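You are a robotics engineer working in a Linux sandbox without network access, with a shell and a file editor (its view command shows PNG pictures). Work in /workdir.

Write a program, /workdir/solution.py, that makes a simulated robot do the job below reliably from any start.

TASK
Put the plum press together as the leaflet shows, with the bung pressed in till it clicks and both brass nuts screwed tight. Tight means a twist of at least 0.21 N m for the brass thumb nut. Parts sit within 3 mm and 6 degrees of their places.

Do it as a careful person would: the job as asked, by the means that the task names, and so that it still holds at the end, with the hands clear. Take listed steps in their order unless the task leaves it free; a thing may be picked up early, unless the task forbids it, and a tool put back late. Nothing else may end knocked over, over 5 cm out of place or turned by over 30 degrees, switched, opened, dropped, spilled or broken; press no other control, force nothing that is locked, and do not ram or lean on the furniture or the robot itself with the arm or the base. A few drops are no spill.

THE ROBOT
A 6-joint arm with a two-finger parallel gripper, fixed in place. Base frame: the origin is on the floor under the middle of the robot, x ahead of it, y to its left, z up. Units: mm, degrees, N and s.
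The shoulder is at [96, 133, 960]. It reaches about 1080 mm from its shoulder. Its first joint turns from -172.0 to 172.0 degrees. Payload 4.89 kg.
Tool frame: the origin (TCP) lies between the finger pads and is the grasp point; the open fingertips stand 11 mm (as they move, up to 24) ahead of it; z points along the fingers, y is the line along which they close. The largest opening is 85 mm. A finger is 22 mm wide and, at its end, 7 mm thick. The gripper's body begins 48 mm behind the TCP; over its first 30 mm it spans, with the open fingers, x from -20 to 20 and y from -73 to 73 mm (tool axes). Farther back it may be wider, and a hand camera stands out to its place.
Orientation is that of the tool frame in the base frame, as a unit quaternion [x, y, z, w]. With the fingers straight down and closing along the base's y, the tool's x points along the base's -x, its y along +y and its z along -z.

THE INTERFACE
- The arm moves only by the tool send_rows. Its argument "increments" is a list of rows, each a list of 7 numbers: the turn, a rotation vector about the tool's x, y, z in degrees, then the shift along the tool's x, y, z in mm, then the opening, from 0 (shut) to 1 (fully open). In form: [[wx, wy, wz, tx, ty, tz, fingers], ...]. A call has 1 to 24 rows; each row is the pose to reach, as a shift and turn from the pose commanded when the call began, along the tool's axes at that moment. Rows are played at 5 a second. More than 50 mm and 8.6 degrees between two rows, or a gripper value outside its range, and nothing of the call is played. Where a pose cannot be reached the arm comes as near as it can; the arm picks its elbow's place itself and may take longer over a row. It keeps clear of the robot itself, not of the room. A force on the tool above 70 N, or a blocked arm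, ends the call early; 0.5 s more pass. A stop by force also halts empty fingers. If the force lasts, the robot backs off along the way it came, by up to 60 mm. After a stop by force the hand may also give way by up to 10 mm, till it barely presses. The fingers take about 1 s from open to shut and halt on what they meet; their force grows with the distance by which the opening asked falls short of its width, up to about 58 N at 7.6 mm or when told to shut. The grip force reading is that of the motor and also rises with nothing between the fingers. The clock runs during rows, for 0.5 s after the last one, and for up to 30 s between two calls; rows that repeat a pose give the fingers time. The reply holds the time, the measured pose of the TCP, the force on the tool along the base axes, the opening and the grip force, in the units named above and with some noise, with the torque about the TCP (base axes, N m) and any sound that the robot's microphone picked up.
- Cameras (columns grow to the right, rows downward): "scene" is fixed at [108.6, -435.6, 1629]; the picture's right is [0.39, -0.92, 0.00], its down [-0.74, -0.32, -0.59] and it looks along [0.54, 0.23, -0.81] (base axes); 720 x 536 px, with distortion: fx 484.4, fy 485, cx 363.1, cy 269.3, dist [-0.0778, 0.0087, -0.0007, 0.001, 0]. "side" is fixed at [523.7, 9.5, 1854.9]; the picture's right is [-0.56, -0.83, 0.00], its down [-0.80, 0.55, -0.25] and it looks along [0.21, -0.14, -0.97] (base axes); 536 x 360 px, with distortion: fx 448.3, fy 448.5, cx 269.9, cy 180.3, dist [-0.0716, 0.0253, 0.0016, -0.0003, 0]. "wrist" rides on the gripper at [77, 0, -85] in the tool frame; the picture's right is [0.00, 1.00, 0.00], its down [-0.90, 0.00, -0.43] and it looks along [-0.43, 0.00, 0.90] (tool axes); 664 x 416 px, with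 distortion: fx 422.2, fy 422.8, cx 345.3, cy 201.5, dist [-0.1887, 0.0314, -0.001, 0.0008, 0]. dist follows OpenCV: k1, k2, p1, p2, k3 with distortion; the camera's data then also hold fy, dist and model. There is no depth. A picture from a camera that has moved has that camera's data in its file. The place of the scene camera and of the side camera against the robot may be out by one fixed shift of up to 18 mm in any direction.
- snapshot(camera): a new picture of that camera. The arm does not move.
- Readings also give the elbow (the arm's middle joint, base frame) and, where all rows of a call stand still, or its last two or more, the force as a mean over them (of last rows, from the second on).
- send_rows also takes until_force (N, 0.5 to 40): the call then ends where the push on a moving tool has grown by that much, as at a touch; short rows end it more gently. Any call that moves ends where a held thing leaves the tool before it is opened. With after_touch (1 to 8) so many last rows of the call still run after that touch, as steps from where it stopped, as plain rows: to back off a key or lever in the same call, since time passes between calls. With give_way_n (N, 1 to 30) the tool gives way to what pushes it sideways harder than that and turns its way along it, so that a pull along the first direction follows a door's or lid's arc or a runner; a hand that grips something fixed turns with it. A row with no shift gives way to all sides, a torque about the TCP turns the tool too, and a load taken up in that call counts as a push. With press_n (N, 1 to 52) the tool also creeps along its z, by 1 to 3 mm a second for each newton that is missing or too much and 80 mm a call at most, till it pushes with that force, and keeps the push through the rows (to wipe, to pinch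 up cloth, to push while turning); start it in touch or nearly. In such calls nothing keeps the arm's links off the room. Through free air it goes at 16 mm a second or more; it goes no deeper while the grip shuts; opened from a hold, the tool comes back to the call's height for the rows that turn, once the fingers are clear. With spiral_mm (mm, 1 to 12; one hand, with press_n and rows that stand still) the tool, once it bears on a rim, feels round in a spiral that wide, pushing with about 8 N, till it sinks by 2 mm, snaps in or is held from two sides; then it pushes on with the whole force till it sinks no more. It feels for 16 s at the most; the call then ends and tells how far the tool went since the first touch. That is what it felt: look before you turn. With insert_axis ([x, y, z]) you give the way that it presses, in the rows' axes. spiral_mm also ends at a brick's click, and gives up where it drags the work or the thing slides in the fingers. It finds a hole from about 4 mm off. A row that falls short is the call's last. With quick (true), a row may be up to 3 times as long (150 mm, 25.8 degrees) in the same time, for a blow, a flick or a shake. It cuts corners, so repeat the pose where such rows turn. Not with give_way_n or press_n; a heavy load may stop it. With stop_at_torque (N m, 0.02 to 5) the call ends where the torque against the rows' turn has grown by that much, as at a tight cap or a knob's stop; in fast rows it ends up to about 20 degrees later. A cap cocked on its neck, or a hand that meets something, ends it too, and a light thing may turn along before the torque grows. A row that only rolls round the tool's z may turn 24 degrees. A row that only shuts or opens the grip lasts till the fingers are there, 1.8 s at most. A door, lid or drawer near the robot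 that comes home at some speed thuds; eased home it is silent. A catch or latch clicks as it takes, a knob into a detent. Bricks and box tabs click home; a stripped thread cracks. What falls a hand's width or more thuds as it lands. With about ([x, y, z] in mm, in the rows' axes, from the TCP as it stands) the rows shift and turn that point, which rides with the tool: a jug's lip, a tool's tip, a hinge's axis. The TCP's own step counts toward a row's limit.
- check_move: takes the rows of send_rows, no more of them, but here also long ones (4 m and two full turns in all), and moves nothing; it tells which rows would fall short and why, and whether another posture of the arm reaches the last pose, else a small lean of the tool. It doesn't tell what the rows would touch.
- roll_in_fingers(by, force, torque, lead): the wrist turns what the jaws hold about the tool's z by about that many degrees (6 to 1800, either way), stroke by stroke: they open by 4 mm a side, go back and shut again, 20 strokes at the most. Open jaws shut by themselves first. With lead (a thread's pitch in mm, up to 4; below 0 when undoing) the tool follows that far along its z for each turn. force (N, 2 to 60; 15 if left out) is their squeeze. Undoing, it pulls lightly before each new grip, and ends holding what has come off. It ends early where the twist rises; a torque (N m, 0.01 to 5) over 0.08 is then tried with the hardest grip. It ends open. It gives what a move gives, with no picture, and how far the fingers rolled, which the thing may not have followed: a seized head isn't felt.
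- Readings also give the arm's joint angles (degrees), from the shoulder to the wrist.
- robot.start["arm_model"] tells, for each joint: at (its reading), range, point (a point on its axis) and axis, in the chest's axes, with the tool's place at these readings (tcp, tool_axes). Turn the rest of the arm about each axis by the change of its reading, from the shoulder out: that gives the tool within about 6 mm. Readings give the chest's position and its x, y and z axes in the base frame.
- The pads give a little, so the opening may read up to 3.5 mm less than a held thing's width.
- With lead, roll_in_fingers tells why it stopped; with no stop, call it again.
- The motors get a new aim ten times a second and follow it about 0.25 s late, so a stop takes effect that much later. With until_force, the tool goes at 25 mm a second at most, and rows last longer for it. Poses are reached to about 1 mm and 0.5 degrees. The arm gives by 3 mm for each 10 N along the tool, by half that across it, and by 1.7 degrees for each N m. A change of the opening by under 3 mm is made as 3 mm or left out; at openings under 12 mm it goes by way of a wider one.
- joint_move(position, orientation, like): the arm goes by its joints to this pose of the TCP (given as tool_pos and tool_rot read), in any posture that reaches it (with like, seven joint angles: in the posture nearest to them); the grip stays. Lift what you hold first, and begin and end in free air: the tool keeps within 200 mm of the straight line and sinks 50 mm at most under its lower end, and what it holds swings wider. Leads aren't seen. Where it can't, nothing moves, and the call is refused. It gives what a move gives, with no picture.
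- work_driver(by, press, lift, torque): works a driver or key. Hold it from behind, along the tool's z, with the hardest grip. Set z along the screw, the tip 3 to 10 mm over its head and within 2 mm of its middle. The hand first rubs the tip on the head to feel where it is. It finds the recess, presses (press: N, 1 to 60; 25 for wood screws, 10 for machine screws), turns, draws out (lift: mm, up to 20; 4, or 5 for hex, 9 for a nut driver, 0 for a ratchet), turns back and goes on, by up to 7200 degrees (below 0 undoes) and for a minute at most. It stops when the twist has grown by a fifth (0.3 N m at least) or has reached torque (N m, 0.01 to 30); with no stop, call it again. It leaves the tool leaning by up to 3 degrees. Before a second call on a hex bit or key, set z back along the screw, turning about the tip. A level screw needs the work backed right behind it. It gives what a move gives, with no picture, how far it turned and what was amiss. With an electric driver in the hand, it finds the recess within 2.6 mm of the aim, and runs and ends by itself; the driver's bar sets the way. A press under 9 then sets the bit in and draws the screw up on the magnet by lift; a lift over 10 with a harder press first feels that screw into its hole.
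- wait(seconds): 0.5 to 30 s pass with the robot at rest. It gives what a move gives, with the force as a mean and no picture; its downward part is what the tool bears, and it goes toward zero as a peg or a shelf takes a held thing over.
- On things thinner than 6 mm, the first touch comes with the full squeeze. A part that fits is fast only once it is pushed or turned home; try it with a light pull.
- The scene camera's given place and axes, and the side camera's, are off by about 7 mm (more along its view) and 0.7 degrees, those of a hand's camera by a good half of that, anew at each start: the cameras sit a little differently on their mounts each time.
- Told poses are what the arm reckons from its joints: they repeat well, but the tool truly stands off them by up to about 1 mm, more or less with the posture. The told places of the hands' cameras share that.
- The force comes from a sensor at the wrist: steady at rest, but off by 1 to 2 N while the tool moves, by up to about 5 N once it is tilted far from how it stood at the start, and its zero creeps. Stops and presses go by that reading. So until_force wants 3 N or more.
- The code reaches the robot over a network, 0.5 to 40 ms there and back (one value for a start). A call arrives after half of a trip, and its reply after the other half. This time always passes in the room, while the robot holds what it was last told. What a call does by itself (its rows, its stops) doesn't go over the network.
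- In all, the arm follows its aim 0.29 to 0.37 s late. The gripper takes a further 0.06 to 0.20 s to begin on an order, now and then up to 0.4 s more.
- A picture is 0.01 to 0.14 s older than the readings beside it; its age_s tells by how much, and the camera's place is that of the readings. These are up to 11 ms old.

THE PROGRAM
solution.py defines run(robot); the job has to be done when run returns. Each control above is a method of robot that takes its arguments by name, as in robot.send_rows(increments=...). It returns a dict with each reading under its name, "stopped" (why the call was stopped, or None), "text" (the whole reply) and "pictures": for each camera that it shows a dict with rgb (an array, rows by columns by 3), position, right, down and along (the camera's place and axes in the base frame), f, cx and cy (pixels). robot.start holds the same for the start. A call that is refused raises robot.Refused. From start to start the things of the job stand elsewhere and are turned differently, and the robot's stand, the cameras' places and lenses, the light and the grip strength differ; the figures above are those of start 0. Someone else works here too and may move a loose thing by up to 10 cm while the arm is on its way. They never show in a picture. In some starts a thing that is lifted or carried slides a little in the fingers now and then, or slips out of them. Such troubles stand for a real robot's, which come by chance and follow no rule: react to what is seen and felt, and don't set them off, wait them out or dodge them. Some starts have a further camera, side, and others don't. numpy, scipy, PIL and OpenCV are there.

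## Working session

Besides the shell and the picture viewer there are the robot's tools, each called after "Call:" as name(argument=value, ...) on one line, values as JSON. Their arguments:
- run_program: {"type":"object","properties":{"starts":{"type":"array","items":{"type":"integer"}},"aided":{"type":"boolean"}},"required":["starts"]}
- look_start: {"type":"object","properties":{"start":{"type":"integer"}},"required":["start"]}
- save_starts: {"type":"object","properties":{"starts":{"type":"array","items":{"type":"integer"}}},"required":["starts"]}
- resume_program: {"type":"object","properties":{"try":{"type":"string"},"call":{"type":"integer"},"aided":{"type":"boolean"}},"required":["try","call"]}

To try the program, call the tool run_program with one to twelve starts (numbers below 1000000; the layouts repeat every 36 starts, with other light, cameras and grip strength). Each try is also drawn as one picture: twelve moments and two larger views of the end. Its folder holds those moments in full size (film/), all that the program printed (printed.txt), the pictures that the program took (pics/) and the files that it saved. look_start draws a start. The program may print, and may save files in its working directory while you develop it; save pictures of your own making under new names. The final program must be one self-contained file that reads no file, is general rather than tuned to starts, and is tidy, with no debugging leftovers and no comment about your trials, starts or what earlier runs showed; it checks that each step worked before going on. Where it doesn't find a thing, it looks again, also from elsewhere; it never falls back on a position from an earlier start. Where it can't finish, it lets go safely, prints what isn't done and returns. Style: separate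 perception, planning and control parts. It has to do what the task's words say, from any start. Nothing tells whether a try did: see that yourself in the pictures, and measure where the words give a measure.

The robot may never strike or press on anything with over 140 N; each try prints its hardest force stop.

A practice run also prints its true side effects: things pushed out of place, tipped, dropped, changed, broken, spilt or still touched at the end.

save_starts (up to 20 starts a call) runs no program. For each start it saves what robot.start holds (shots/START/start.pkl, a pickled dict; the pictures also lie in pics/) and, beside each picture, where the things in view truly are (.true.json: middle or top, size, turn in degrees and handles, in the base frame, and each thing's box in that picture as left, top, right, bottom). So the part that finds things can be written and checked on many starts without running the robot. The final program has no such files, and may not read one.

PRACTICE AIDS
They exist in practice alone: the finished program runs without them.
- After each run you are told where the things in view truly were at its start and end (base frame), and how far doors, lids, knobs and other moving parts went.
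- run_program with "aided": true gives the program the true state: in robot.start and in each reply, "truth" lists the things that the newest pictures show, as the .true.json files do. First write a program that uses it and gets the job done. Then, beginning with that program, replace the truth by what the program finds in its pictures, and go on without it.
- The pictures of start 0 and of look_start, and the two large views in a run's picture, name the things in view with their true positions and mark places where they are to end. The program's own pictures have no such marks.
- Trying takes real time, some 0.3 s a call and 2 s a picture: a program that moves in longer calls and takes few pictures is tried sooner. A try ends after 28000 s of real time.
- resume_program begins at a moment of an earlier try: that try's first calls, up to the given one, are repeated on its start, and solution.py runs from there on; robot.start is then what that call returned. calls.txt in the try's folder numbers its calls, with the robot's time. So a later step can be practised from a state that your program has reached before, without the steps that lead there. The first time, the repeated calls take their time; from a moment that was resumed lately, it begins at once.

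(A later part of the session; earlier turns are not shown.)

```bash
cd /workdir && cat src/50_reach.py src/55_room.py src/60_grasps.py
```

```text
# ======================================================================
# Planning: what the arm can reach
# ======================================================================

SHOULDER = np.array([60.0, 0.0, 960.0])
UPPER_ARM, FOREARM, WRIST_OFFSET, WRIST_LINK, HAND_LENGTH = 425.0, 392.0, 134.0, 100.0, 242.0
MAX_STRETCH, MAX_ROLL = 813.0, 168.0


def dot(a, b):
    return np.sum(a * b, axis=-1)


def wrist_of(position, z):
    """The wrist's middle, the direction of its link, and the normal of the arm's plane."""
    wrist = position - HAND_LENGTH * z
    out = (wrist - SHOULDER) * [1, 1, 0]
    aside = np.minimum(1.0, WRIST_OFFSET / np.linalg.norm(out, axis=-1, keepdims=True))
    left = np.sqrt(1 - aside ** 2) * np.cross(UP, unit(out)) + aside * unit(out)
    return wrist, unit(np.cross(left, z)), left


def posture(T):
    """How far upper arm and forearm stretch for these tool poses, and how far the hand is rolled."""
    x, y, z, position = np.moveaxis(T[..., :3, :], -1, 0)
    wrist, link, left = wrist_of(position, z)
    stretch = np.linalg.norm(wrist + WRIST_LINK * link - WRIST_OFFSET * left - SHOULDER, axis=-1)
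    return stretch, np.degrees(np.arctan2(-dot(link, y), dot(link, x)))


def reachable(T):
    stretch, roll = posture(T)
    return (stretch > 260) & (stretch < MAX_STRETCH) & (np.abs(roll) < MAX_ROLL)


def effort(T):
    """A cost for leaning, stretching and rolling the hand; infinite out of reach."""
    stretch, roll = posture(T)
    lean = np.degrees(np.arccos(np.clip(-T[..., 2, 2], -1, 1)))
    cost = (lean / 32) ** 2 + (np.maximum(stretch - 780, 0) / 22) ** 2 + (roll / 200) ** 2
    return np.where((stretch > 260) & (stretch < MAX_STRETCH) & (np.abs(roll) < MAX_ROLL - 6) & (lean < 68), cost, np.inf)


def within_reach(T):
    """The pose, drawn in toward the shoulder as far as it takes to reach it."""
    inward = unit((SHOULDER - T[:3, 3]) * [1, 1, 0])
    return next((P for P in (moved(T, inward * d) for d in range(0, 300, 10)) if posture(P)[0] < MAX_STRETCH - 5), T)


def rolled(position, z, roll):
    return frame(position, z, wrist_of(np.asarray(position, float), unit(z))[1]) @ turn(UP, roll)


def leg(A, B, step=45.0, swing=8.0):
    """Poses from A to B, the hand rolling the way that its joint allows."""
    roll_a, roll_b = posture(A)[1], posture(B)[1]

    def at(share):
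        return rolled(A[:3, 3] + share * (B - A)[:3, 3], A[:3, 2] + share * (B - A)[:3, 2],
                      roll_a + share * (roll_b - roll_a))

    distance, angle = gap(A, B)
    if angle < 15:
        count = max(1, int(np.ceil(max(distance / step, angle / swing))))
        return [between(A, B, k / count) for k in range(1, count + 1)]
    fine = [at(share) for share in np.linspace(0, 1, 13)]
    count = int(np.ceil(max(distance / step, 12.3 * max(gap(a, b)[1] for a, b in zip(fine, fine[1:])) / swing)))
    return [at(k / count) for k in range(1, count)] + [B]


def pointing_down(position, yaw):
    return frame(position, -UP, heading(yaw))


def looking_at(target, yaw, pitch, distance):
    """The tool pose from which the wrist camera looks at the target along this bearing, pitch below the level."""
    along = heading(yaw) * np.cos(np.radians(pitch)) - UP * np.sin(np.radians(pitch))
    return frame(np.asarray(target, float) - distance * along, along, heading(yaw + 90)) @ inverse(CAMERA_MOUNT)
# ======================================================================
# Planning: keeping clear of things
# ======================================================================

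LINK_RADIUS = 52.0
ROUTE_CLEARANCE = 20.0


def box_distance(points, boxes):
    """The least distance of the points from the boxes, up to 30."""
    points = points[np.all((points > boxes[:, 0].min(axis=0) - 30) & (points < boxes[:, 1].max(axis=0) + 30), axis=1)]
    outside = np.maximum(np.maximum(boxes[:, 0] - points[:, None], points[:, None] - boxes[:, 1]), 0)
    return float(np.sqrt(np.min(dot(outside, outside), initial=900)))


def wrist_links(T):
    """The middles of balls that cover the arm's last links."""
    wrist, link, left = wrist_of(T[:3, 3], T[:3, 2])
    return np.array([wrist + WRIST_LINK * along * link - WRIST_OFFSET * across * left
                     for along, across in ((0, 0), (0.5, 0), (1, 0), (1, 0.5), (1, 1))])


class Room:
    """The table with some things on it, as obstacles."""

    def __init__(self, things):
        self.things = list(things)
        self.coarse = self.tree([apply(thing.pose, thing.kind.shape.sketch) for thing in self.things])

    @staticmethod
    def tree(clouds):
        points = np.concatenate([[[0, 0, TABLE + 2]], *clouds])
        return cKDTree(points[points[:, 2] > TABLE + 1], balanced_tree=False)

    @cached_property
    def fine(self):
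        return self.tree([apply(thing.pose, thing.kind.shape.cloud) for thing in self.things if thing.kind is not Leaflet])

    def clearance(self, T, width, load=None):
        """How far the hand, the wrist and the load (points in the tool frame) keep from everything."""
        boxes, links = gripper_boxes(width), wrist_links(T)
        least = min(box_distance(apply(inverse(T), self.coarse.data), boxes) - 2,
                    apply(T, box_corners(boxes))[..., 2].min() - TABLE,
                    min(self.coarse.query(links)[0].min(), links[:, 2].min() - TABLE) - LINK_RADIUS)
        if load is not None:
            points = apply(T, load)
            least = min(least, self.coarse.query(points, distance_upper_bound=30)[0].min() - 2, points[:, 2].min() - TABLE)
        return least

    def leeway(self, T, width):
        """The same for the hand at work: exact for the fingertips, with a margin for the rest."""
        boxes, links = gripper_boxes(width), wrist_links(T)
        heights = apply(T, box_corners(boxes))[..., 2] - TABLE
        near = self.fine.data[self.fine.query_ball_point(apply(T, [0, 0, 5]), width / 2 + 36)]
        return min(box_distance(apply(inverse(T), near), boxes[:6]), heights[:6].min(), heights[6:].min() - 3,
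                   box_distance(apply(inverse(T), self.coarse.data), boxes[6:]) - 3,
                   min(self.coarse.query(links)[0].min(), links[:, 2].min() - TABLE) - LINK_RADIUS - 3)

    def is_free(self, A, B, width, load, need):
        poses = leg(A, B, 18.0)
        return reachable(np.array(poses)).all() and all(self.clearance(T, width, load) > need for T in poses)

    def route(self, A, B, width, load=None):
        """Waypoints from A to B: straight, or up, across and down. None if there is no way."""
        if self.is_free(A, B, width, load, ROUTE_CLEARANCE):
            return [B]
        out_of_a, into_b = (min(self.clearance(T, width, load) - 3, 6) for T in (A, B))
        for height in np.arange(max(A[2, 3], B[2, 3]), TABLE + 450, 25):
            over_a, over_b = (within_reach(raised(T, height - T[2, 3])) for T in (A, B))
            if (self.is_free(over_a, over_b, width, load, ROUTE_CLEARANCE)
                    and self.is_free(A, over_a, width, load, out_of_a) and self.is_free(over_b, B, width, load, into_b)):
                return [over_a, over_b, B]
        return None

    def rise_over(self, points):
        """How far these points must rise to be above all that stands round them."""
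        tops = self.coarse.data[cKDTree(points[:, :2]).query(self.coarse.data[:, :2], distance_upper_bound=25)[0] < 25, 2]
        return float(np.max(tops, initial=TABLE) - points[:, 2].min())


def viewpoints(scene, marks, distance, count, start, but=None, seen_from=()):
    """Tool poses from which the wrist camera sees the marks well, from different sides, none far from the last."""
    target, room = marks.mean(axis=0), Room(scene.things)
    cover = scene.cover(target, 20, but)
    poses = np.array([looking_at(target, yaw, pitch, distance) for yaw in range(0, 360, 20) for pitch in (86, 72, 58, 44, 32)])
    poses = np.array([T for T in poses[np.isfinite(effort(poses))] if room.clearance(T, MAX_OPENING) > ROUTE_CLEARANCE + 5])
    if not len(poses):
        return []
    eyes = apply_each(poses, CAMERA_MOUNT[:3, 3])
    hidden = [np.mean(blocked(marks, eye, cover.triangles)) if cover else 0.0 for eye in eyes]
    costs, sights = 0.6 * effort(poses) + 4 * np.array(hidden), unit(eyes - target)
    chosen, earlier = [], [unit(eye - target) for eye in seen_from]
    for _ in range(count):
        sameness = sum(3 * np.exp((sights @ sight - 1) / 0.13) for sight in earlier)
        travel = np.abs(posture(poses)[1] - posture((chosen or [start])[-1])[1]) / 200
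        best = int(np.argmin(costs + sameness + travel))
        chosen.append(poses[best])
        earlier.append(sights[best])
    return chosen
# ======================================================================
# Planning: how to take a part, and where to set it down to take it anew
# ======================================================================

HOVER = 40.0
REGRASP_COST = 2.5


@dataclass
class Grasps:
    """Tool poses in a part's frame, with the widths held and a cost for weakness."""
    tools: np.ndarray
    widths: np.ndarray
    costs: np.ndarray

    def __add__(self, other):
        return Grasps(*(np.concatenate([getattr(self, name), getattr(other, name)]) for name in vars(self)))

    def at(self, poses):
        return Grasps(np.concatenate([T @ self.tools for T in poses]),
                      np.tile(self.widths, len(poses)), np.tile(self.costs, len(poses)))


def pinches(centre, half_x, half_z, width, cost=0.0, angles=range(0, 360, 12)):
    """Grasps that close along y on a flat or a line of the part, coming from all round. Angle 0 is from above."""
    spread = np.linspace(-1, 1, 7)
    patch = np.array([(u * half_x, 0, v * half_z) for u in spread for v in spread])
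    tools, holds = [], []
    for angle in angles:
        hand = turn(EY, angle + 180)
        x, _, z = apply(inverse(hand), patch).T
        for aside, beyond in product((0, -6, 6), (4.5, 2, 0, -2, -4.5, -7, -10)):
            hold = np.mean(np.clip(np.minimum(12 - np.abs(x - aside), z.max() + beyond - z) / 4, 0, 1))
            tool = pose(centre) @ hand @ shift(aside, 0, z.max() + beyond - finger_reach(width))
            tools += [tool, tool @ turn(UP, 180)]
            holds += [hold - 0.01 * abs(aside)] * 2
    holds = np.array(holds) / max(holds)
    firm = holds > 0.25
    return Grasps(np.array(tools)[firm], np.full(firm.sum(), width), cost + 4 * (1 - holds[firm]) ** 2)


def spins(step, span=360):
    return [turn(UP, angle) for angle in range(0, span, step)]


STAVE_FLIP = shift(z=STAVE_LENGTH) @ turn(EX, 180)


@lru_cache(maxsize=None)
def grasps_of(kind):
    downward = range(-108, 109, 12)
    if kind is Stave:
        faces = pinches((0, 0, 76), 10, 7, 8.1, angles=range(-96, 97, 6))
        edges = pinches((0, 0, 76), 3, 7, 22.0, 1.0, downward).at([turn(UP, 90)])
        return (faces + edges).at([np.eye(4), STAVE_FLIP])
    if kind is Bung:
        ends = pinches((0, 4.9, 0), 3, 3, 29.8, 1.0, range(0, 360, 30)).at([turn(EX, 90)])
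        return pinches((0, 0, 12.5), 0, 6, 15.8, angles=range(-140, 141, 10)).at(spins(30, 180)) + ends
    if kind is Hoop:
        return pinches((0, 50.4, 12), 8, 4, 17.2, angles=range(-48, 49, 6)).at(spins(15))
    if kind is Piston:
        return pinches((0, 0, 70), 0, 9, 22.0, angles=downward).at(spins(15, 180))
    if kind is Yoke:
        tip = pinches((0, 0, 71.5), 3, 4.5, 7.8, angles=downward)
        return tip.at([turn(UP, 90)]) + tip + pinches((0, 0, 18), 0, 4, 22.8, 2.0, downward).at([turn(UP, 90)])
    if kind is Handle:
        hub = pinches((0, 0, 2), 0, 4.5, 23.9, angles=range(-48, 49, 12))
        crown = pinches((0, 0, 6.3), 0, 1.5, 23.9, 3.0, [0]).at([turn(UP, 90)])
        grip = pinches((48, 0, 0), 12, 0, 15.2, 1.5, (-20, 0, 20)).at(spins(180))
        faces = pinches((0, 0, 7), 4, 3, 15.6, 1.5, range(-36, 37, 12))
        return ((hub + crown).at([np.eye(4), turn(EX, 180)]) + faces.at([turn(EX, 90), turn(EX, -90)])
                + grip.at([turn(EX, roll) for roll in range(0, 360, 15)]))
    return pinches((0, 0, 2.5), 2.5, 4.5, 28.3, angles=range(0, 360, 15)).at(spins(30, 180))


def seats_of(kind):
    """For each place of the kind in the pan's frame: the poses in which a part may be let go there."""
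    if kind is Stave:
        return [[slot_pose(k) @ S @ F for S in spins(180) for F in (np.eye(4), STAVE_FLIP)] for k in range(SLOT_COUNT)]
    if kind is Bung:
        return [[pose(SPOUT_HOLE) @ shift(z=1) @ S for S in spins(15)]]
    if kind is Hoop:
        return [[shift(z=SLOT_FLOOR + STAVE_LENGTH - 14) @ S for S in spins(6)]]
    if kind is Piston:
        return [[shift(z=SLOT_FLOOR) @ S for S in spins(15)]]
    if kind is Yoke:
        return [[shift(z=POST_SHOULDER) @ S for S in spins(180)]]
    if kind is Handle:
        return [[shift(z=POST_SHOULDER + 69.8) @ S @ F for S in spins(180) for F in (np.eye(4), turn(EX, 180))]]
    return [[shift(side * POST_SPAN, 0, NUT_HOME + NUT_PROUD) @ S for S in spins(15)] for side in (-1, 1)]


def free_spots(scene, room, radius, count=2):
    """Points on the boards with the most room round them, in easy reach."""
    spots = [apply(board.pose, (x, y, BOARD_TOP)) for board in scene.all(Rack, Tray)
             for x, y in product(*(np.arange(min(radius, 45) + 12 - half, half - min(radius, 45) - 11, 10)
                                   for half in board.kind.shape.triangles.max(axis=(0, 1))[:2]))]
    holes = [(rack.pose @ T)[:3, 3] for rack in scene.all(Rack) for T in RACK_SLOTS]
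    holes += [(tray.pose @ TRAY_HOLE)[:3, 3] for tray in scene.all(Tray)]
    if not spots:
        return []
    spots = np.array(spots)
    standing = room.coarse.data[room.coarse.data[:, 2] > TABLE + BOARD_TOP + 2]
    free = cKDTree(np.concatenate([standing, holes] if radius < 30 else [standing])[:, :2]).query(spots[:, :2])[0] - radius
    merit = np.where(free > 6, np.minimum(free, 40), -np.inf) - 0.3 * np.maximum(np.linalg.norm(spots - SHOULDER, axis=1) - 830, 0)
    chosen = []
    while len(chosen) < count and np.isfinite(merit.max()):
        chosen.append(spots[np.argmax(merit)])
        merit[np.linalg.norm(spots - chosen[-1], axis=1) < 70] = -np.inf
    return chosen


def standing_on(shape, spot, R):
    """The pose in which the shape, turned by R, stands with its middle over the spot."""
    T = moved(R, spot - apply(R, shape.middle))
    return raised(T, spot[2] - apply(T, shape.feet)[:, 2].min())


def rests_of(kind, scene, room):
    """Places for setting a part down: pairs of the pose in which it is let go and the one that it then takes."""
    if kind is Stave:
        slots = [rack.pose @ T for rack in scene.all(Rack) for T in RACK_SLOTS]
        empty = [T for T in slots if room.coarse.query(apply(T, STAVE.middle))[0] > 12]
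        return [(T @ S @ F,) * 2 for T in empty for S in spins(180) for F in (np.eye(4), STAVE_FLIP)]
    if kind is Yoke:
        return [(tray.pose @ TRAY_YOKE @ S,) * 2 for tray in scene.all(Tray) for S in spins(180)]
    level = (np.eye(4),) * 2
    ways = {Bung: [(turn(EY, 94.5),) * 2], Nut: [level, (turn(EY, 90),) * 2],
            Handle: [(turn(EX, roll),) * 2 for roll in range(0, 360, 90)]
            + [(turn(EX, roll + lean), turn(EX, roll)) for roll in (0, 180) for lean in (-44, 44)]}
    return [tuple(standing_on(kind.shape, spot, S @ R) for R in way)
            for spot in free_spots(scene, room, np.linalg.norm(kind.shape.feet[:, :2], axis=1).max())
            for S in spins(30) for way in ways.get(kind, [level])]


@dataclass
class Access:
    """How the open hand comes to a grasp or leaves it: its opening, and the direction away."""
    cost: float
    opening: float = 0.0
    away: np.ndarray = None


def access(room, part, T, width):
    """The best way of the hand to the tool pose T round a part (its points in the tool frame)."""
    lift = (0, 10, 22, HOVER)
    if not all(room.leeway(raised(T, height), width) > 0.6 for height in lift):
        return Access(np.inf)
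    best = Access(np.inf)
    for play, away in product((5.0, 2.5), (-T[:3, 2], UP)):
        opening, least = width + 2 * play, 4.0
        for distance in lift:
            own = box_distance(part - distance * away @ T[:3, :3], gripper_boxes(opening))
            least = min(least, room.leeway(moved(T, distance * away), opening), own + 2.5 if own > 0.4 else 0)
            if least < 0.6:
                break
        cost = 1.5 * (1 - least / 4) ** 2 + (0.5 if play < 5 else 0)
        if least >= 0.6 and cost < best.cost and reachable(moved(T, HOVER * away)):
            best = Access(cost, opening, away)
        if best.cost < 0.5:
            break
    return best


@dataclass
class Move:
    """Take a part by this grasp, and bring it to the target: one of the seats, or a rest on the way there."""
    grasp: np.ndarray
    width: float
    taking: Access
    target: np.ndarray
    leaving: Access
    outcome: np.ndarray
    seat: int = None


def rough_costs(scene, stations, grasps):
    """For each grasp and each pose of the part, the cost of the hand's pose there, with no regard to obstacles."""
    tools = np.array(stations)[None] @ grasps.tools[:, None]
    half = grasps.widths[:, None] / 2 + 9.7
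    lowest = (tools[..., 2, 3] + tools[..., 2, 2] * finger_reach(grasps.widths)[:, None]
              - 11 * np.abs(tools[..., 2, 0]) - half * np.abs(tools[..., 2, 1]))
    floors = [scene.ground(disc(T[:3, 3], 30, 30)).min() for T in stations]
    possible = (lowest > np.array(floors) + 0.5) & (tools[..., 2, 2] < -0.3)
    costs = np.full(possible.shape, np.inf)
    costs[possible] = np.maximum(effort(tools[possible]), effort(raised(tools[possible], HOVER)))
    return costs


def cheapest_chain(costs, weakness, rest_count):
    """The (grasp, station) pairs of the cheapest way from station 0 to a seat, by two rests at most.

    The stations are the part's pose, the rests as let go, the rests as they then lie, and the seats.
    """
    taking, (letting_go, lying, seating) = costs[:, 0], np.split(costs[:, 1:], [rest_count, 2 * rest_count], axis=1)
    to_seat = seating.min(axis=1) + 1.5 * weakness
    ahead, levels = to_seat, []
    for _ in range(2 if rest_count else 0):
        from_rest = lying + (weakness + ahead)[:, None]
        by_rest = letting_go + from_rest.min(axis=0) + REGRASP_COST
        levels.append((by_rest, from_rest))
        ahead = np.minimum(to_seat, by_rest.min(axis=1))
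    grasp = int(np.argmin(taking + weakness + ahead))
    if not np.isfinite(taking[grasp] + ahead[grasp]):
        return None
    chain = [(grasp, 0)]
    for by_rest, from_rest in reversed(levels):
        rest = int(np.argmin(by_rest[grasp]))
        if to_seat[grasp] <= by_rest[grasp, rest]:
            break
        chain += [(grasp, 1 + rest), (int(np.argmin(from_rest[:, rest])), 1 + rest_count + rest)]
        grasp = chain[-1][0]
    return chain + [(grasp, 1 + 2 * rest_count + int(np.argmin(seating[grasp])))]


def plan_move(scene, thing, seats, shunned=(), held=None):
    """The first move of the best way to bring the thing to one of the seats, or None.

    shunned are tool poses that have failed. held is the grasp and the width of a part that is in the hand already.
    """
    kind, room = thing.kind, Room(other for other in scene.things if other is not thing)
    rests = rests_of(kind, scene, room)
    stations = [thing.pose] + [rest[0] for rest in rests] + [rest[1] for rest in rests] + list(seats)
    grasps = grasps_of(kind)
    if held:
        grasps = grasps + Grasps(held[0][None], np.array([held[1]]), np.zeros(1))
    costs = rough_costs(scene, stations, grasps)
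    for T in shunned:
        tools = thing.pose @ grasps.tools
        unlike = np.linalg.norm(tools[:, :3, 3] - T[:3, 3], axis=1) / 8 + np.abs(tools - T)[:, :3, :3].max(axis=(1, 2)) / 0.4
        costs[:, 0] += 2 * np.exp(-unlike)
    checked = {}
    if held:
        costs[:-1, 0], costs[-1, 0] = np.inf, 0
        checked[len(costs) - 1, 0] = Access(0.0)
    while chain := cheapest_chain(costs, grasps.costs, len(rests)):
        for grasp, station in chain:
            if (grasp, station) not in checked:
                part = apply(inverse(grasps.tools[grasp]), kind.shape.cloud)
                checked[grasp, station] = access(room, part, stations[station] @ grasps.tools[grasp], grasps.widths[grasp])
                costs[grasp, station] += checked[grasp, station].cost
                break
        else:
            grasp, station = chain[1]
            final = len(chain) == 2
            return Move(grasps.tools[grasp], grasps.widths[grasp], checked[chain[0]], stations[station], checked[chain[1]],
                        stations[station if final else station + len(rests)], station - 1 - 2 * len(rests) if final else None)
    return None
```

```bash
cd /workdir && cat src/70_arm.py src/75_survey.py dbg.py exp12.py
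```

```text
# ======================================================================
# Control: the arm, its fingers and its camera
# ======================================================================

GIVE = np.array([0.19, 0.19, 0.38])


class Setback(Exception):
    """A step did not go as it should; it may be tried again."""


class Arm:
    """Moves the tool to poses in the base frame, and keeps track of the pose last commanded."""

    def __init__(self, robot):
        self.robot, self.reply = robot, robot.start
        self.aim, self.landings = self.pose, 1
        self.opening = min(self.width, MAX_OPENING)
        self.mount = CAMERA_MOUNT

    @property
    def pose(self):
        return pose(self.reply["tool_pos"], Rotation.from_quat(self.reply["tool_rot"]).as_matrix())

    @property
    def width(self):
        return float(self.reply["gripper_width"])

    @property
    def force(self):
        return np.array(self.reply["force"], float)

    @property
    def twist(self):
        """The torque against a clockwise turn, seen from above."""
        return float(self.reply["torque"][2])

    def heard(self, *sounds):
        lines = [line for line in self.reply["text"].lower().splitlines() if line.startswith("heard")]
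        return any(sound in line for line in lines for sound in sounds)

    def play(self, poses, **options):
        """One call of rows. Returns whether it ran to its end."""
        steps = [untwist(inverse(self.aim) @ T) for T in poses]
        rows = [[*map(float, step[3:]), *map(float, step[:3]), self.opening / MAX_OPENING] for step in steps]
        try:
            self.reply = self.robot.send_rows(increments=rows, **options)
        except self.robot.Refused as refusal:
            raise Setback(f"a move was refused: {refusal}") from refusal
        start, self.aim = self.aim, poses[-1]
        if "on the row's line" in self.reply["text"]:
            way = (self.aim - start)[:3, 3]
            self.aim = between(start, self.aim, (self.pose - start)[:3, 3] @ way / max(way @ way, 1e-9))
        elif self.reply["stopped"] or "now the measured one" in self.reply["text"]:
            self.aim, self.landings = self.pose, 1
        elif "press_n" in options:
            self.aim, self.landings = self.pose @ pose(-GIVE * (self.force @ self.pose[:3, :3])), 0
        return not self.reply["stopped"]

    def note_landing(self):
        """In free air the tool lands round the commanded pose, so the landings tell where that is."""
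        distance, angle = gap(self.aim, self.pose)
        self.landings = 1 if distance > 2.5 or angle > 1.5 else min(self.landings + 1, 10)
        self.aim = between(self.aim, self.pose, 1.0 / self.landings)

    def move(self, *waypoints, step=45.0):
        """Through free air, by way of these poses, with a halt at each."""
        for route in (waypoints, waypoints[-1:], waypoints[-1:]):
            poses = [T for A, B in zip((self.aim, *route), route) for T in leg(A, B, step) + [B]][:-1]
            if not all(self.play(poses[first:first + 24]) for first in range(0, len(poses), 24)):
                raise Setback(f"the arm was stopped: {self.reply['stopped']}")
            self.note_landing()
            distance, angle = gap(self.aim, waypoints[-1])
            if distance < 1.2 and angle < 1.0:
                return
        raise Setback("the arm fell short of its goal")

    def feel(self, goal, force, step=4.0):
        """Straight toward the goal till the tool meets this force. Returns whether it met it."""
        return not self.play(leg(self.aim, goal, max(step, gap(self.aim, goal)[0] / 23.9)), until_force=force)

    def press(self, force, rows=5, **options):
        """Push straight down with this force."""
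        self.play([self.aim] * rows, press_n=force, insert_axis=[*map(float, -self.aim[2, :3])], **options)

    def ease(self):
        """Stop pushing, and stay."""
        if gap(self.aim, self.pose)[0] > 1.5:
            self.play(leg(self.aim, self.pose, 4.0))

    def grip(self, opening):
        self.opening = float(np.clip(opening, 0, MAX_OPENING))
        self.play([self.aim])

    def rest(self):
        self.reply = self.robot.wait(seconds=0.5)

    def look(self):
        view = View(self.robot.snapshot(camera="wrist")["pictures"]["wrist"])
        view.ride(pose(self.reply["tool_pos"], (view.told @ inverse(CAMERA_MOUNT))[:3, :3]), self.mount, self.width)
        return view


@dataclass
class Hold:
    """A part between the fingers, and its pose in the tool frame."""
    thing: Thing
    pose: np.ndarray
    width: float


class Pilot:
    """Takes the hand, with what it holds, round the things on the table."""

    def __init__(self, arm, scene):
        self.arm, self.scene, self.hold = arm, scene, None

    def room(self):
        return Room(thing for thing in self.scene.things if not self.hold or thing is not self.hold.thing)

    def travel(self, goal, opening=None):
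        """Go to the goal; an empty hand takes this opening where there is room for it."""
        arm, room = self.arm, self.room()
        load = apply(self.hold.pose, self.hold.thing.kind.shape.sketch) if self.hold else None
        if opening is not None and abs(opening - arm.opening) > 1:
            for rise in range(0, 200, 25):
                over = within_reach(raised(arm.aim, rise))
                if room.clearance(over, max(opening, arm.width)) > 10:
                    break
            if rise:
                arm.move(over)
            arm.grip(opening)
        way = room.route(arm.aim, goal, arm.width, load)
        if way is None:
            raise Setback("there is no clear way")
        arm.move(*way)

    def look_from(self, poses):
        views = []
        for T in poses:
            try:
                self.travel(T, MAX_OPENING)
                views.append(self.arm.look())
            except Setback as setback:
                print(f"A view is left out: {setback}.")
        return views

    def look_round(self, marks, distance, count, but=None, earlier=()):
        seen_from = [view.eye for view in earlier]
        return self.look_from(viewpoints(self.scene, marks, distance, count, self.arm.aim, but, seen_from))
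# ======================================================================
# Control: looking for things
# ======================================================================


def ring_of_marks(centre, radius):
    return np.column_stack([circle(radius, 12) + centre[:2], np.full(12, TABLE + 20)])


def overview(target):
    """A tool pose high over the table, with the target in view."""
    return within_reach(looking_at([*target[:2], TABLE + 40], bearing(target[:2] - SHOULDER[:2]), 68, 600))


class Surveyor:
    """Finds the things and enters them in the scene."""

    def __init__(self, pilot):
        self.pilot, self.arm, self.scene = pilot, pilot.arm, pilot.scene

    def survey(self):
        views = self.calibrate(self.find_pan())
        for kind in (Rack, Tray):
            self.find_board(kind, views)
        self.find_leaflet(views)
        missing, wide = [], {}
        for board in self.scene.all(Rack, Tray):
            wide[board] = self.pilot.look_round(ring_of_marks(board.middle, 150), 470, 4)
            missing += self.enter_load(board, views + wide[board])
        for board, seen in wide.items():
            missing += [kind for kind in LOOSE_PARTS[board.kind] if not self.seek(kind, seen, board.middle, 270)]
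        for kind in missing:
            self.find_anywhere(kind)

    def find_pan(self):
        """Finds the pan roughly, starting where the fixed cameras suggest. Returns the view that showed it."""
        pictures = self.arm.robot.start["pictures"]
        hints = [found.pose[:3, 3] for name in pictures if name != "wrist" for found in
                 self.scene.candidates(Pan, [View(pictures[name])], disc(SHOULDER, 1000, 14), 14, Pan.rests, keep=4)[:1]]
        for target in hints + [SHOULDER + 650 * heading(yaw) for yaw in (0, -35, 35, -70, 70)]:
            for view in self.pilot.look_from([overview(target)]):
                for found in self.scene.candidates(Pan, [view], disc(target, 350, 6), 6, Pan.rests)[:1]:
                    if found.score > Pan.score:
                        self.scene.add(Pan, found.pose)
                        return view
        raise Setback("the pan is not to be seen")

    def calibrate(self, first):
        """Views the pan from all round, to learn its pose and how the camera sits on the hand."""
        pan, views = self.scene.pan, [first]
        target, ahead = apply(pan.pose, (0, 0, 40)), bearing(pan.middle - SHOULDER)
        for sights in (((-75, 62, 320), (0, 42, 340), (75, 62, 320), (0, 85, 300)), ((-40, 75, 300), (40, 50, 340))):
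            views += self.pilot.look_from([within_reach(looking_at(target, ahead + yaw, pitch, distance))
                                           for yaw, pitch, distance in sights])
            found, mount = calibrate(PAN, pan.pose, views, CAMERA_MOUNT, (14, 12, 10, 8, 6, 4, 3, 2, 1.5, 1.5))
            if found.score > Pan.score and len(views) > 3:
                pan.pose, self.arm.mount = found.pose, mount
                return views
        raise Setback("the pan's pictures do not agree")

    def find_board(self, kind, views):
        for yaw in (90, -90, 0, 180, None):
            found = self.scene.loaded_board(kind, views)
            if found.score > kind.score:
                self.scene.add(kind, found.pose)
                return
            if yaw is not None:
                ahead = bearing(self.scene.pan.middle - SHOULDER)
                views += self.pilot.look_from([overview(self.scene.pan.middle + 250 * heading(ahead + yaw))])
        raise Setback(f"the {kind.name} is not to be seen")

    def find_leaflet(self, views):
        """The leaflet stands beyond the kit, and is in the hand's way there."""
        pan, (rack, tray) = self.scene.pan, self.scene.all(Rack, Tray)
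        beyond = unit(np.cross(UP, rack.middle - tray.middle))
        beyond *= np.sign(beyond @ (pan.middle - SHOULDER))
        for yaw in (0, 35, -35):
            target = pan.pose[:3, 3] + 200 * heading(bearing(beyond) + yaw) + 100 * UP
            views += self.pilot.look_from([within_reach(looking_at(target, bearing(beyond) + yaw / 2, 50, 640))])
            spots = disc(pan.middle + 250 * beyond, 300, 13)
            for found in self.scene.candidates(Leaflet, views, spots[self.scene.ground(spots) == TABLE], 13, Leaflet.rests)[:1]:
                if found.score > Leaflet.score:
                    self.scene.add(Leaflet, raised(found.pose, TABLE - found.pose[2, 3]))
                    return

    def enter_load(self, board, views):
        """Enters what stands in its place on the board. Returns the kinds that do not."""
        load = BOARD_LOADS[board.kind]
        shape = join([board.kind.shape] + [kind.shape.at(T) for kind, T in load])
        board.pose = fit(shape, board.pose, views, (5, 5, 0, 0, 0, 3), reaches=(6, 4, 2, 1.5), spacing=5).pose
        parts = [self.scene.add(kind, board.pose @ T) for kind, T in load]
        for part in parts:
            found = self.scene.check(part, views, (1.5, 1.5, 0.3, 1, 1, 2))
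            part.pose = found.pose
            if found.score < part.kind.score:
                self.scene.things.remove(part)
        return [part.kind for part in parts if part not in self.scene.things]

    def seek(self, kind, views, centre, radius, fallen=False):
        """Searches the views for a part, and has a close look at the likeliest places."""
        step, tried = 5 if kind.shape.radius < 30 else 7, []
        lies = kind.rests + kind.falls * fallen
        for found in self.scene.candidates(kind, views, disc(centre, radius, step), step, lies, keep=24) if views else []:
            place = apply(found.pose, kind.shape.middle)
            if found.score < 0.4 * kind.score or len(tried) == 3:
                break
            if all(np.linalg.norm(place - other) > 25 for other in tried) and not self.scene.is_taken(kind, found.pose):
                tried.append(place)
                if thing := self.confirm(kind, found.pose, fallen):
                    return thing
        return None

    def confirm(self, kind, guess, fallen=False):
        """Enters the part if close views show it near the guess."""
        thing = self.scene.add(kind, guess)
        views = self.pilot.look_round(thing.marks, 170 + 1.6 * kind.shape.radius, 3, thing)
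        self.scene.things.remove(thing)
        lies = kind.rests + kind.falls * fallen
        for found in self.scene.candidates(kind, views, disc(thing.middle, 13, 3.2), 3.2, lies, [guess], 16) if views else []:
            if found.score > kind.score and not self.scene.is_taken(kind, found.pose):
                return self.scene.add(kind, found.pose)
        return None

    def find_anywhere(self, kind, last_seen=None):
        """Looks for a part round its last place, and then round the pan and the boards."""
        areas = [(thing.middle, 280) for thing in self.scene.all(Pan, Rack, Tray)]
        for centre, radius in ([] if last_seen is None else [(last_seen, 170)]) + areas:
            views = []
            for _ in range(2):
                views += self.pilot.look_round(ring_of_marks(centre, radius / 2), 220 + radius, 3, earlier=views)
                if thing := self.seek(kind, views[-3:], centre, radius, fallen=True):
                    return thing
        raise Setback(f"a {kind.name} is not to be seen")

    def find_again(self, thing):
        """Enters a part anew that was set down, or is not where it was thought to be."""
        if thing in self.scene.things:
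            self.scene.things.remove(thing)
        return self.confirm(thing.kind, thing.pose, fallen=True) or self.find_anywhere(thing.kind, thing.middle)
import pickle, time
np.set_printoptions(precision=1,suppress=True,linewidth=200)
DBG=dict(meta=[],arm=None,scenes=[])
def now(): return '%6.1f'%DBG['arm'].reply['t']
def desc(f): return '(%.2f n%d %s y%.0f t%.0f)'%(f.score,f.count,' '.join('%.1f'%x for x in f.pose[:3,3]),yaw_of(f.pose),tilt_of(f.pose)) if f.pose is not None else 'none'
def wrapm(owner,name,after):
    old=getattr(owner,name) if not isinstance(owner,dict) else owner[name]
    def new(*a,**k):
        t0=time.process_time(); r=old(*a,**k); after(r,time.process_time()-t0,*a,**k); return r
    if isinstance(owner,dict): owner[name]=new
    else: setattr(owner,name,new)
G=globals()
wrapm(Arm,'__init__',lambda r,dt,s,robot:DBG.update(arm=s))
def _look(v,dt,s):
    v.index=len(DBG['meta']); DBG['meta'].append(dict(tool=v.tool,width=s.width,mount=s.mount,t=s.reply['t'],told=v.told))
wrapm(Arm,'look',_look)
def idx(views): return ','.join(str(getattr(v,'index','f')) for v in views)
def _cand(r,dt,s,kind,views,*a,**k):
    out=r[:1]
    for f in r[1:]:
        if len(out)<3 and all(gap(f.pose,g.pose)[0]>8 or angle_between(f.pose[:3,2],g.pose[:3,2])>15 for g in out): out.append(f)
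    print(now(),'cand',kind.name,'v',idx(views),*map(desc,out),'%.1fs'%dt)
wrapm(Scene,'candidates',_cand)
wrapm(Scene,'loaded_board',lambda r,dt,s,kind,views:print(now(),'board',kind.name,desc(r)))
wrapm(Scene,'check',lambda r,dt,s,t,views,*a,**k:print(now(),'check',t.kind.name,'v',idx(views[-3:]),'%.2f n%d'%(r.score,r.count),untwist(pose(-t.middle)@r.pose@inverse(t.pose)@pose(t.middle))))
wrapm(G,'calibrate',lambda r,dt,*a:print(now(),'calib',desc(r[0]),untwist(inverse(CAMERA_MOUNT)@r[1])))
def dump(scene=None):
    pickle.dump(dict(meta=DBG['meta'],things=[(t.kind.name,t.pose,t.fitted) for t in scene.things] if scene else None,scenes=DBG['scenes']),open('meta.pkl','wb'))
def run(robot):
    scene=Scene(); arm=Arm(robot); pilot=Pilot(arm,scene); sv=Surveyor(pilot)
    try: sv.survey()
    except Setback as e: print('SETBACK',e)
    finally: dump(scene)
    print('CPU',time.process_time())
```

View /workdir/start0/pics/000_scene.png

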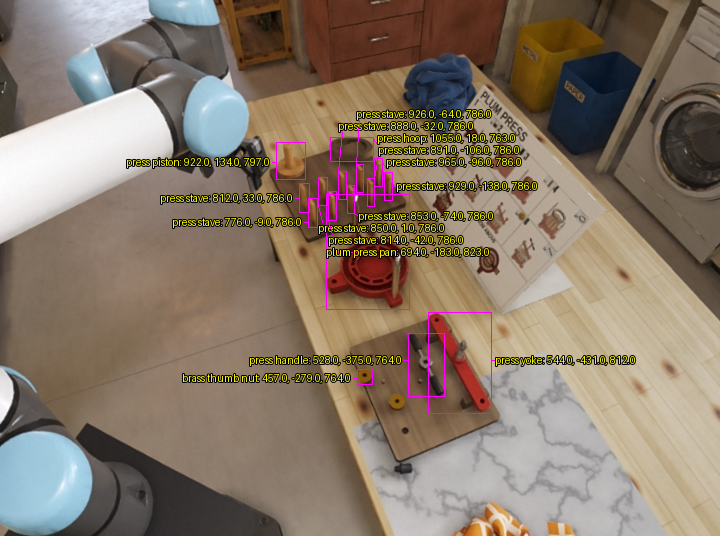

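```bash
cd /workdir && wc -l exp*.py && cat exp9.py exp10.py; ls runs
```

```text
   12 exp1.py
   32 exp10.py
   23 exp11.py
    6 exp12.py
   34 exp2.py
   52 exp3.py
   19 exp4.py
   29 exp5.py
   39 exp6.py
   12 exp7.py
   34 exp8.py
   24 exp9.py
  316 total
def run(robot):
    g=Rig(robot); g.mount=M0; pan=PAN0
    seat=pan@shift(POST_SPAN,0,POST_SHOULDER+13.5+8)
    print(g.reply.get("joints allow a turn about the tool's z of"))
    g.go(raised(g.aim,6)); g.go(raised(g.aim,20)); g.opening=38
    def at(h,roll): return rolled(apply(seat,[0,0,h-2+finger_reach(28)]),-UP,roll)
    h=5.7
    g.go(at(h+20,0)); v=g.snap('n0'); f=fit(NUT,raised(seat,h),[v],(0.3,0.3,3,0,0,20)); print('nut',untwist(inverse(seat)@f.pose),f.score)
    N=f.pose; h=N[2,3]-seat[2,3]
    r0=-165; off=wrap(yaw_of(at(h,r0))-yaw_of(N),30); print('off',off); r0+=off%30
    print(wrap(yaw_of(at(h,r0))-yaw_of(N),30),r0)
    g.go(at(h+20,r0),at(h,r0))
    for k in range(4):
        g.grip(24); g.say('grip')
        A=g.aim
        g.play([A@turn(UP,a)@shift(z=1.25*a/360) for a in np.linspace(0,300,14)[1:]],stop_at_torque=0.15); g.say('turn'); print(posture(g.pose))
        h-=1.25*300/360
        B=g.aim; g.grip(38); g.play([B@turn(UP,-a) for a in np.linspace(0,300,14)[1:]]); g.say('back')
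    v=g.snap('n1'); f=fit(NUT,raised(seat,h),[v],(0.3,0.3,3,0,0,20)); print('nut',h,untwist(inverse(seat)@f.pose),f.score)
    g.grip(0)
    for k in range(12):
        A=g.aim
        ok=g.play([A@turn(UP,a)@shift(z=1.25*a/360) for a in np.linspace(0,24,5)[1:]],stop_at_torque=0.15); g.say('slow'); print(posture(g.pose))
        if not ok: break
def run(robot):
    g=Rig(robot); g.mount=M0; pan=PAN0; g.opening=0
    def q(tag): print(tag,'roll %.1f'%posture(g.pose)[1],'Qz',g.reply['torque'][2],'w',g.width,'z',g.pose[2,3],[x for x in g.reply['text'].split('\n') if x.startswith(('heard','stopped','fingers r','strokes'))])
    for k in range(14):
        g.play([g.aim@turn(UP,2)]*2); q('step')
        if abs(g.reply['torque'][2])>0.5: break
    g.play([g.aim@turn(UP,-2)]*2); q('back')
    g.grip(38); A=g.aim; g.play([A@turn(UP,-a) for a in np.linspace(0,180,9)[1:]])
    g.reply=robot.roll_in_fingers(by=120,lead=1.25,force=15,torque=0.35); g.say('roll'); q('roll'); g.aim=g.pose; g.opening=38
    g.go(raised(g.aim,40))
    Hd=upright([528.1,-375.6,764],44.1)
    G=tool_at(apply(Hd,[0,0,-6]),-UP,Hd[:3,1],24,0)
    if abs(posture(G)[1])>90: G=G@turn(UP,180)
    g.opening=34; g.fly(raised(G,40),1020); v=g.snap('h0'); f=fit(HANDLE,Hd,[v],(2,2,0,0,0,2)); print('handle',untwist(inverse(Hd)@f.pose),f.score); G=f.pose@inverse(Hd)@G; Hd=f.pose
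    print(clear(G,34,TRAY.at(TRAY0).cloud)); g.go(G); g.grip(0); g.say('grip'); H=inverse(g.pose)@Hd
    g.go(raised(G,30)); g.rest(); g.say('lift')
    seat=pan@shift(0,0,POST_SHOULDER+62+7.8)
    P=min([seat@turn(UP,a)@inverse(H) for a in (0,180)],key=lambda P:abs(posture(P)[1])); seat=P@H
    g.fly(raised(P,24),1040); v=g.snap('h1')
    f=fit(HANDLE,v.tool@H,[v],(2,2,1,3,3,3)); print('inhand',untwist(inverse(v.tool@H)@f.pose),f.score)
    y=fit(YOKE,pan@shift(z=137),[v],(1,1,0,0,0,1),HANDLE.at(f.pose)); print('yoke',untwist(inverse(pan@shift(z=137))@y.pose),y.score)
    g.feel(raised(P,-3),6); g.say('touch'); print('err',untwist(inverse(seat)@g.pose@H)); g.snap('h2')
    g.play([g.aim]*3,press_n=10,spiral_mm=3); g.say('spiral'); print('err',untwist(inverse(seat)@g.pose@H))
    g.play([g.aim]*4,press_n=20); g.say('press'); print('err',untwist(inverse(seat)@g.pose@H))
    g.go(raised(g.pose,0)); g.grip(34); g.go(raised(g.aim,40)); v=g.snap('h3'); f=fit(HANDLE,seat,[v],(1,1,5,3,3,3)); print('placed',untwist(inverse(seat)@f.pose),f.score)
    seat=pan@shift(POST_SPAN,0,POST_SHOULDER+13.5+8)
    P=rolled(apply(seat,[0,0,-2+finger_reach(28)]),-UP,-100); 
    P=min([P@turn(UP,a) for a in range(0,90,15)],key=lambda P:abs(P[:3,1]@pan[:3,0]))
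    g.opening=38; g.fly(P,1020); g.grip(0)
    for k in range(16):
        g.play([g.aim@turn(UP,3)]*2); q('step')
    g.grip(38); g.go(raised(g.aim,80))
002_start1
004_start0
005_start0
006_start0
007_start0
008_start0
009_start0
010_start0
011_start0
012_start0
013_start0
014_start1
014_start10
014_start11
014_start19
014_start28
014_start8
015_start28
```

```bash
cd /workdir && cat tmp/plan.py tmp/m.py lib.py; ls tmp | head -80
```

```text
exec(open('/workdir/tmp/m.py').read())
def lean(T): return round(angle_between(T[:3,2],-UP))
def simulate(sc,verbose=True):
    pan=sc.all(Pan)[0]; out=[]
    for kind in (Bung,Stave,Hoop,Piston,Yoke,Nut,Handle):
        places=seats_of(kind)
        for t in sorted(sc.all(kind),key=lambda t:-np.linalg.norm(t.middle-SHOULDER)):
            if not kind.period and tilt_of(t.pose)>3: t.pose=frame(t.pose[:3,3],t.pose[:3,2],-UP if tilt_of(t.pose)<177 else EX)
            for k in range(4):
                t0=time.time(); m=plan_move(sc,t,[pan.pose@T for p in places for T in p]); dt=time.time()-t0
                if m is None: out.append(f'{kind.name} NO PLAN tilt {tilt_of(t.pose):.0f} {dt:.1f}s'); break
                A,B=t.pose@m.grasp,m.target@m.grasp
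                room=Room(o for o in sc.things if o is not t); load=apply(inverse(m.grasp),kind.shape.sketch)
                t0=time.time(); r=room.route(raised(A,HOVER),within_reach(raised(B,max(HOVER,room.rise_over(apply(m.target,kind.shape.sketch))+15))),m.width,load); dr=time.time()-t0
                g=grasps_of(kind); gc=g.costs[np.argmin(np.abs(g.tools-m.grasp).sum((1,2)))]
                txt=f'{kind.name}{"" if m.seat is not None else ">rest"} t{tilt_of(t.pose):.0f} w{m.width:.0f} g{gc:.1f} lean {lean(A)}/{lean(B)} acc {m.taking.cost:.1f}/{m.leaving.cost:.1f} st {posture(A)[0]:.0f}/{posture(B)[0]:.0f} {dt:.1f}s'+('' if r else ' NO ROUTE')
                if verbose or not r or max(lean(A),lean(B))>26 or m.taking.cost+m.leaving.cost>1 or gc>0.8 or dt>5 or m.seat is None: out.append(txt)
                t.pose=m.outcome
                if m.seat is not None: places.pop(m.seat//len(places[0])); break
    return out
if __name__=='__main__':
  print({k.name:len(grasps_of(k).costs) for k in (Bung,Stave,Hoop,Piston,Yoke,Nut,Handle)})
  for s in map(int,sys.argv[1:]):
    sc=Scene(); sc.things=[Thing(KINDS[n],T) for n,T in pickle.load(open(f'tmp/all{s}.pkl','rb'))]
    print(s); print('\n'.join('   '+x for x in simulate(sc,False)))
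import sys; sys.path.insert(0,'/workdir')
from lib import *
exec(open('/workdir/rig.py').read())
M0=NOM@twist([-1.61,1.06,10.73,-0.19,-0.08,0.22])
def V(n,run=6): return mkv(L(run,n),M0)
def vortho(v,T,w,h,s=2,z=0):
    X,Y=np.meshgrid(np.arange(int(w*s))/s-w/2,h/2-np.arange(int(h*s))/s)
    P=apply(T,np.stack([X,Y,0*X+z],-1)); uv=v.project(P)
    im=cv2.remap(v.rgb,uv[...,0].astype(np.float32),uv[...,1].astype(np.float32),cv2.INTER_CUBIC)
    return (255*(im/255.)**0.7).astype(np.uint8)
def ticks(im,w,h,s=2,step=20):
    im=im.copy()
    for x in range(-int(w/2)//step*step,int(w/2),step):
        for y in range(-int(h/2)//step*step,int(h/2),step):
            u,v=int((x+w/2)*s),int((h/2-y)*s)
            if 0<=u<im.shape[1] and 0<=v<im.shape[0]: cv2.circle(im,(u,v),2 if (x%100==0 and y%100==0) else 1,(255,0,255) if x*y==0 else (0,255,255),-1)
    return im
from tools import LS
import pickle,time,glob
def DS(s,run=None):
    d=sorted(glob.glob(f'/workdir/runs/{run:03d}_start{s}' if run else f'/workdir/runs/01[4-6]_start{s}'))[-1]
    vs={n:mkv(pickle.load(open(f'{d}/{n}.pkl','rb')),NOM) for n in 'o c0 c1 c2 c3 r0 r1 r2 t0 t1 t2'.split()}
    tr=pickle.load(open(f'{d}/truth.pkl','rb')); out=[]
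    for t in tr:
        if not any(o['name']==t['name'] and np.linalg.norm(np.subtract(o['centre'],t['centre']))<3 for o in out): out.append(t)
    return vs,out,pickle.load(open(f'{d}/start.pkl','rb'))
def disc(c,r,step,r0=0):
    g=np.stack(np.meshgrid(*[np.arange(-r,r+.1,step)]*2),-1).reshape(-1,2); d=np.linalg.norm(g,axis=1); return g[(d<=r)&(d>=r0)]+np.asarray(c)[:2]
KINDS={k.name:k for k in (Pan,Rack,Tray,Leaflet,Bung,Stave,Hoop,Piston,Yoke,Handle,Nut)}
def desc(f): return (round(f.score,2),f.count,*np.round(f.pose[:3,3]).astype(int).tolist(),round(yaw_of(f.pose)),round(tilt_of(f.pose)))
import glob as _g
for _f in sorted(_g.glob('/workdir/src/[0-8]*.py')): exec(compile(open(_f).read(),_f,'exec'))
from tools import L, save, grid, load, truth
np.set_printoptions(precision=2,suppress=True,linewidth=170)
def overlay(view,items,s=2,crop=None,cover=None,gamma=0.8):
    im=(255*(view.rgb/255.)**gamma).astype(np.uint8); allp=[]
    for sh,T in items:
        p=visible_edges(sh,T,view,cover,spacing=2.5)[0]
        allp.append(view.project(apply(T,p)))
    allp=np.concatenate(allp) if allp else np.zeros((0,2))
    o=np.zeros(2)
    if crop:
        c=(allp.min(0)+allp.max(0))/2 if len(allp) else view.size/2
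        o=np.clip(c-np.array(crop)/2,0,view.size-crop).astype(int)
        im=im[o[1]:o[1]+crop[1],o[0]:o[0]+crop[0]]
    im=cv2.resize(im,None,fx=s,fy=s,interpolation=cv2.INTER_CUBIC)
    for u in (allp-o+0.5)*s-0.5:
        x,y=int(round(u[0])),int(round(u[1]))
        if 0<=x<im.shape[1] and 0<=y<im.shape[0]: im[y:y+(2 if s>=2 else 1),x:x+(2 if s>=2 else 1)]=(0,255,255)
    return im
a.png
a.py
a1.png
a11.png
all1.pkl
all10.pkl
all11.pkl
all19.pkl
all28.pkl
all8.pkl
b.png
cal1.pkl
cal10.pkl
cal11.pkl
cal19.pkl
cal28.pkl
cal8.pkl
fix1.pkl
fix10.pkl
fix11.pkl
fix19.pkl
fix28.pkl
fix8.pkl
g0.png
g12.png
g18.png
g24.png
g6.png
m.py
o1.txt
o2.txt
pan.pkl
plan.py
```

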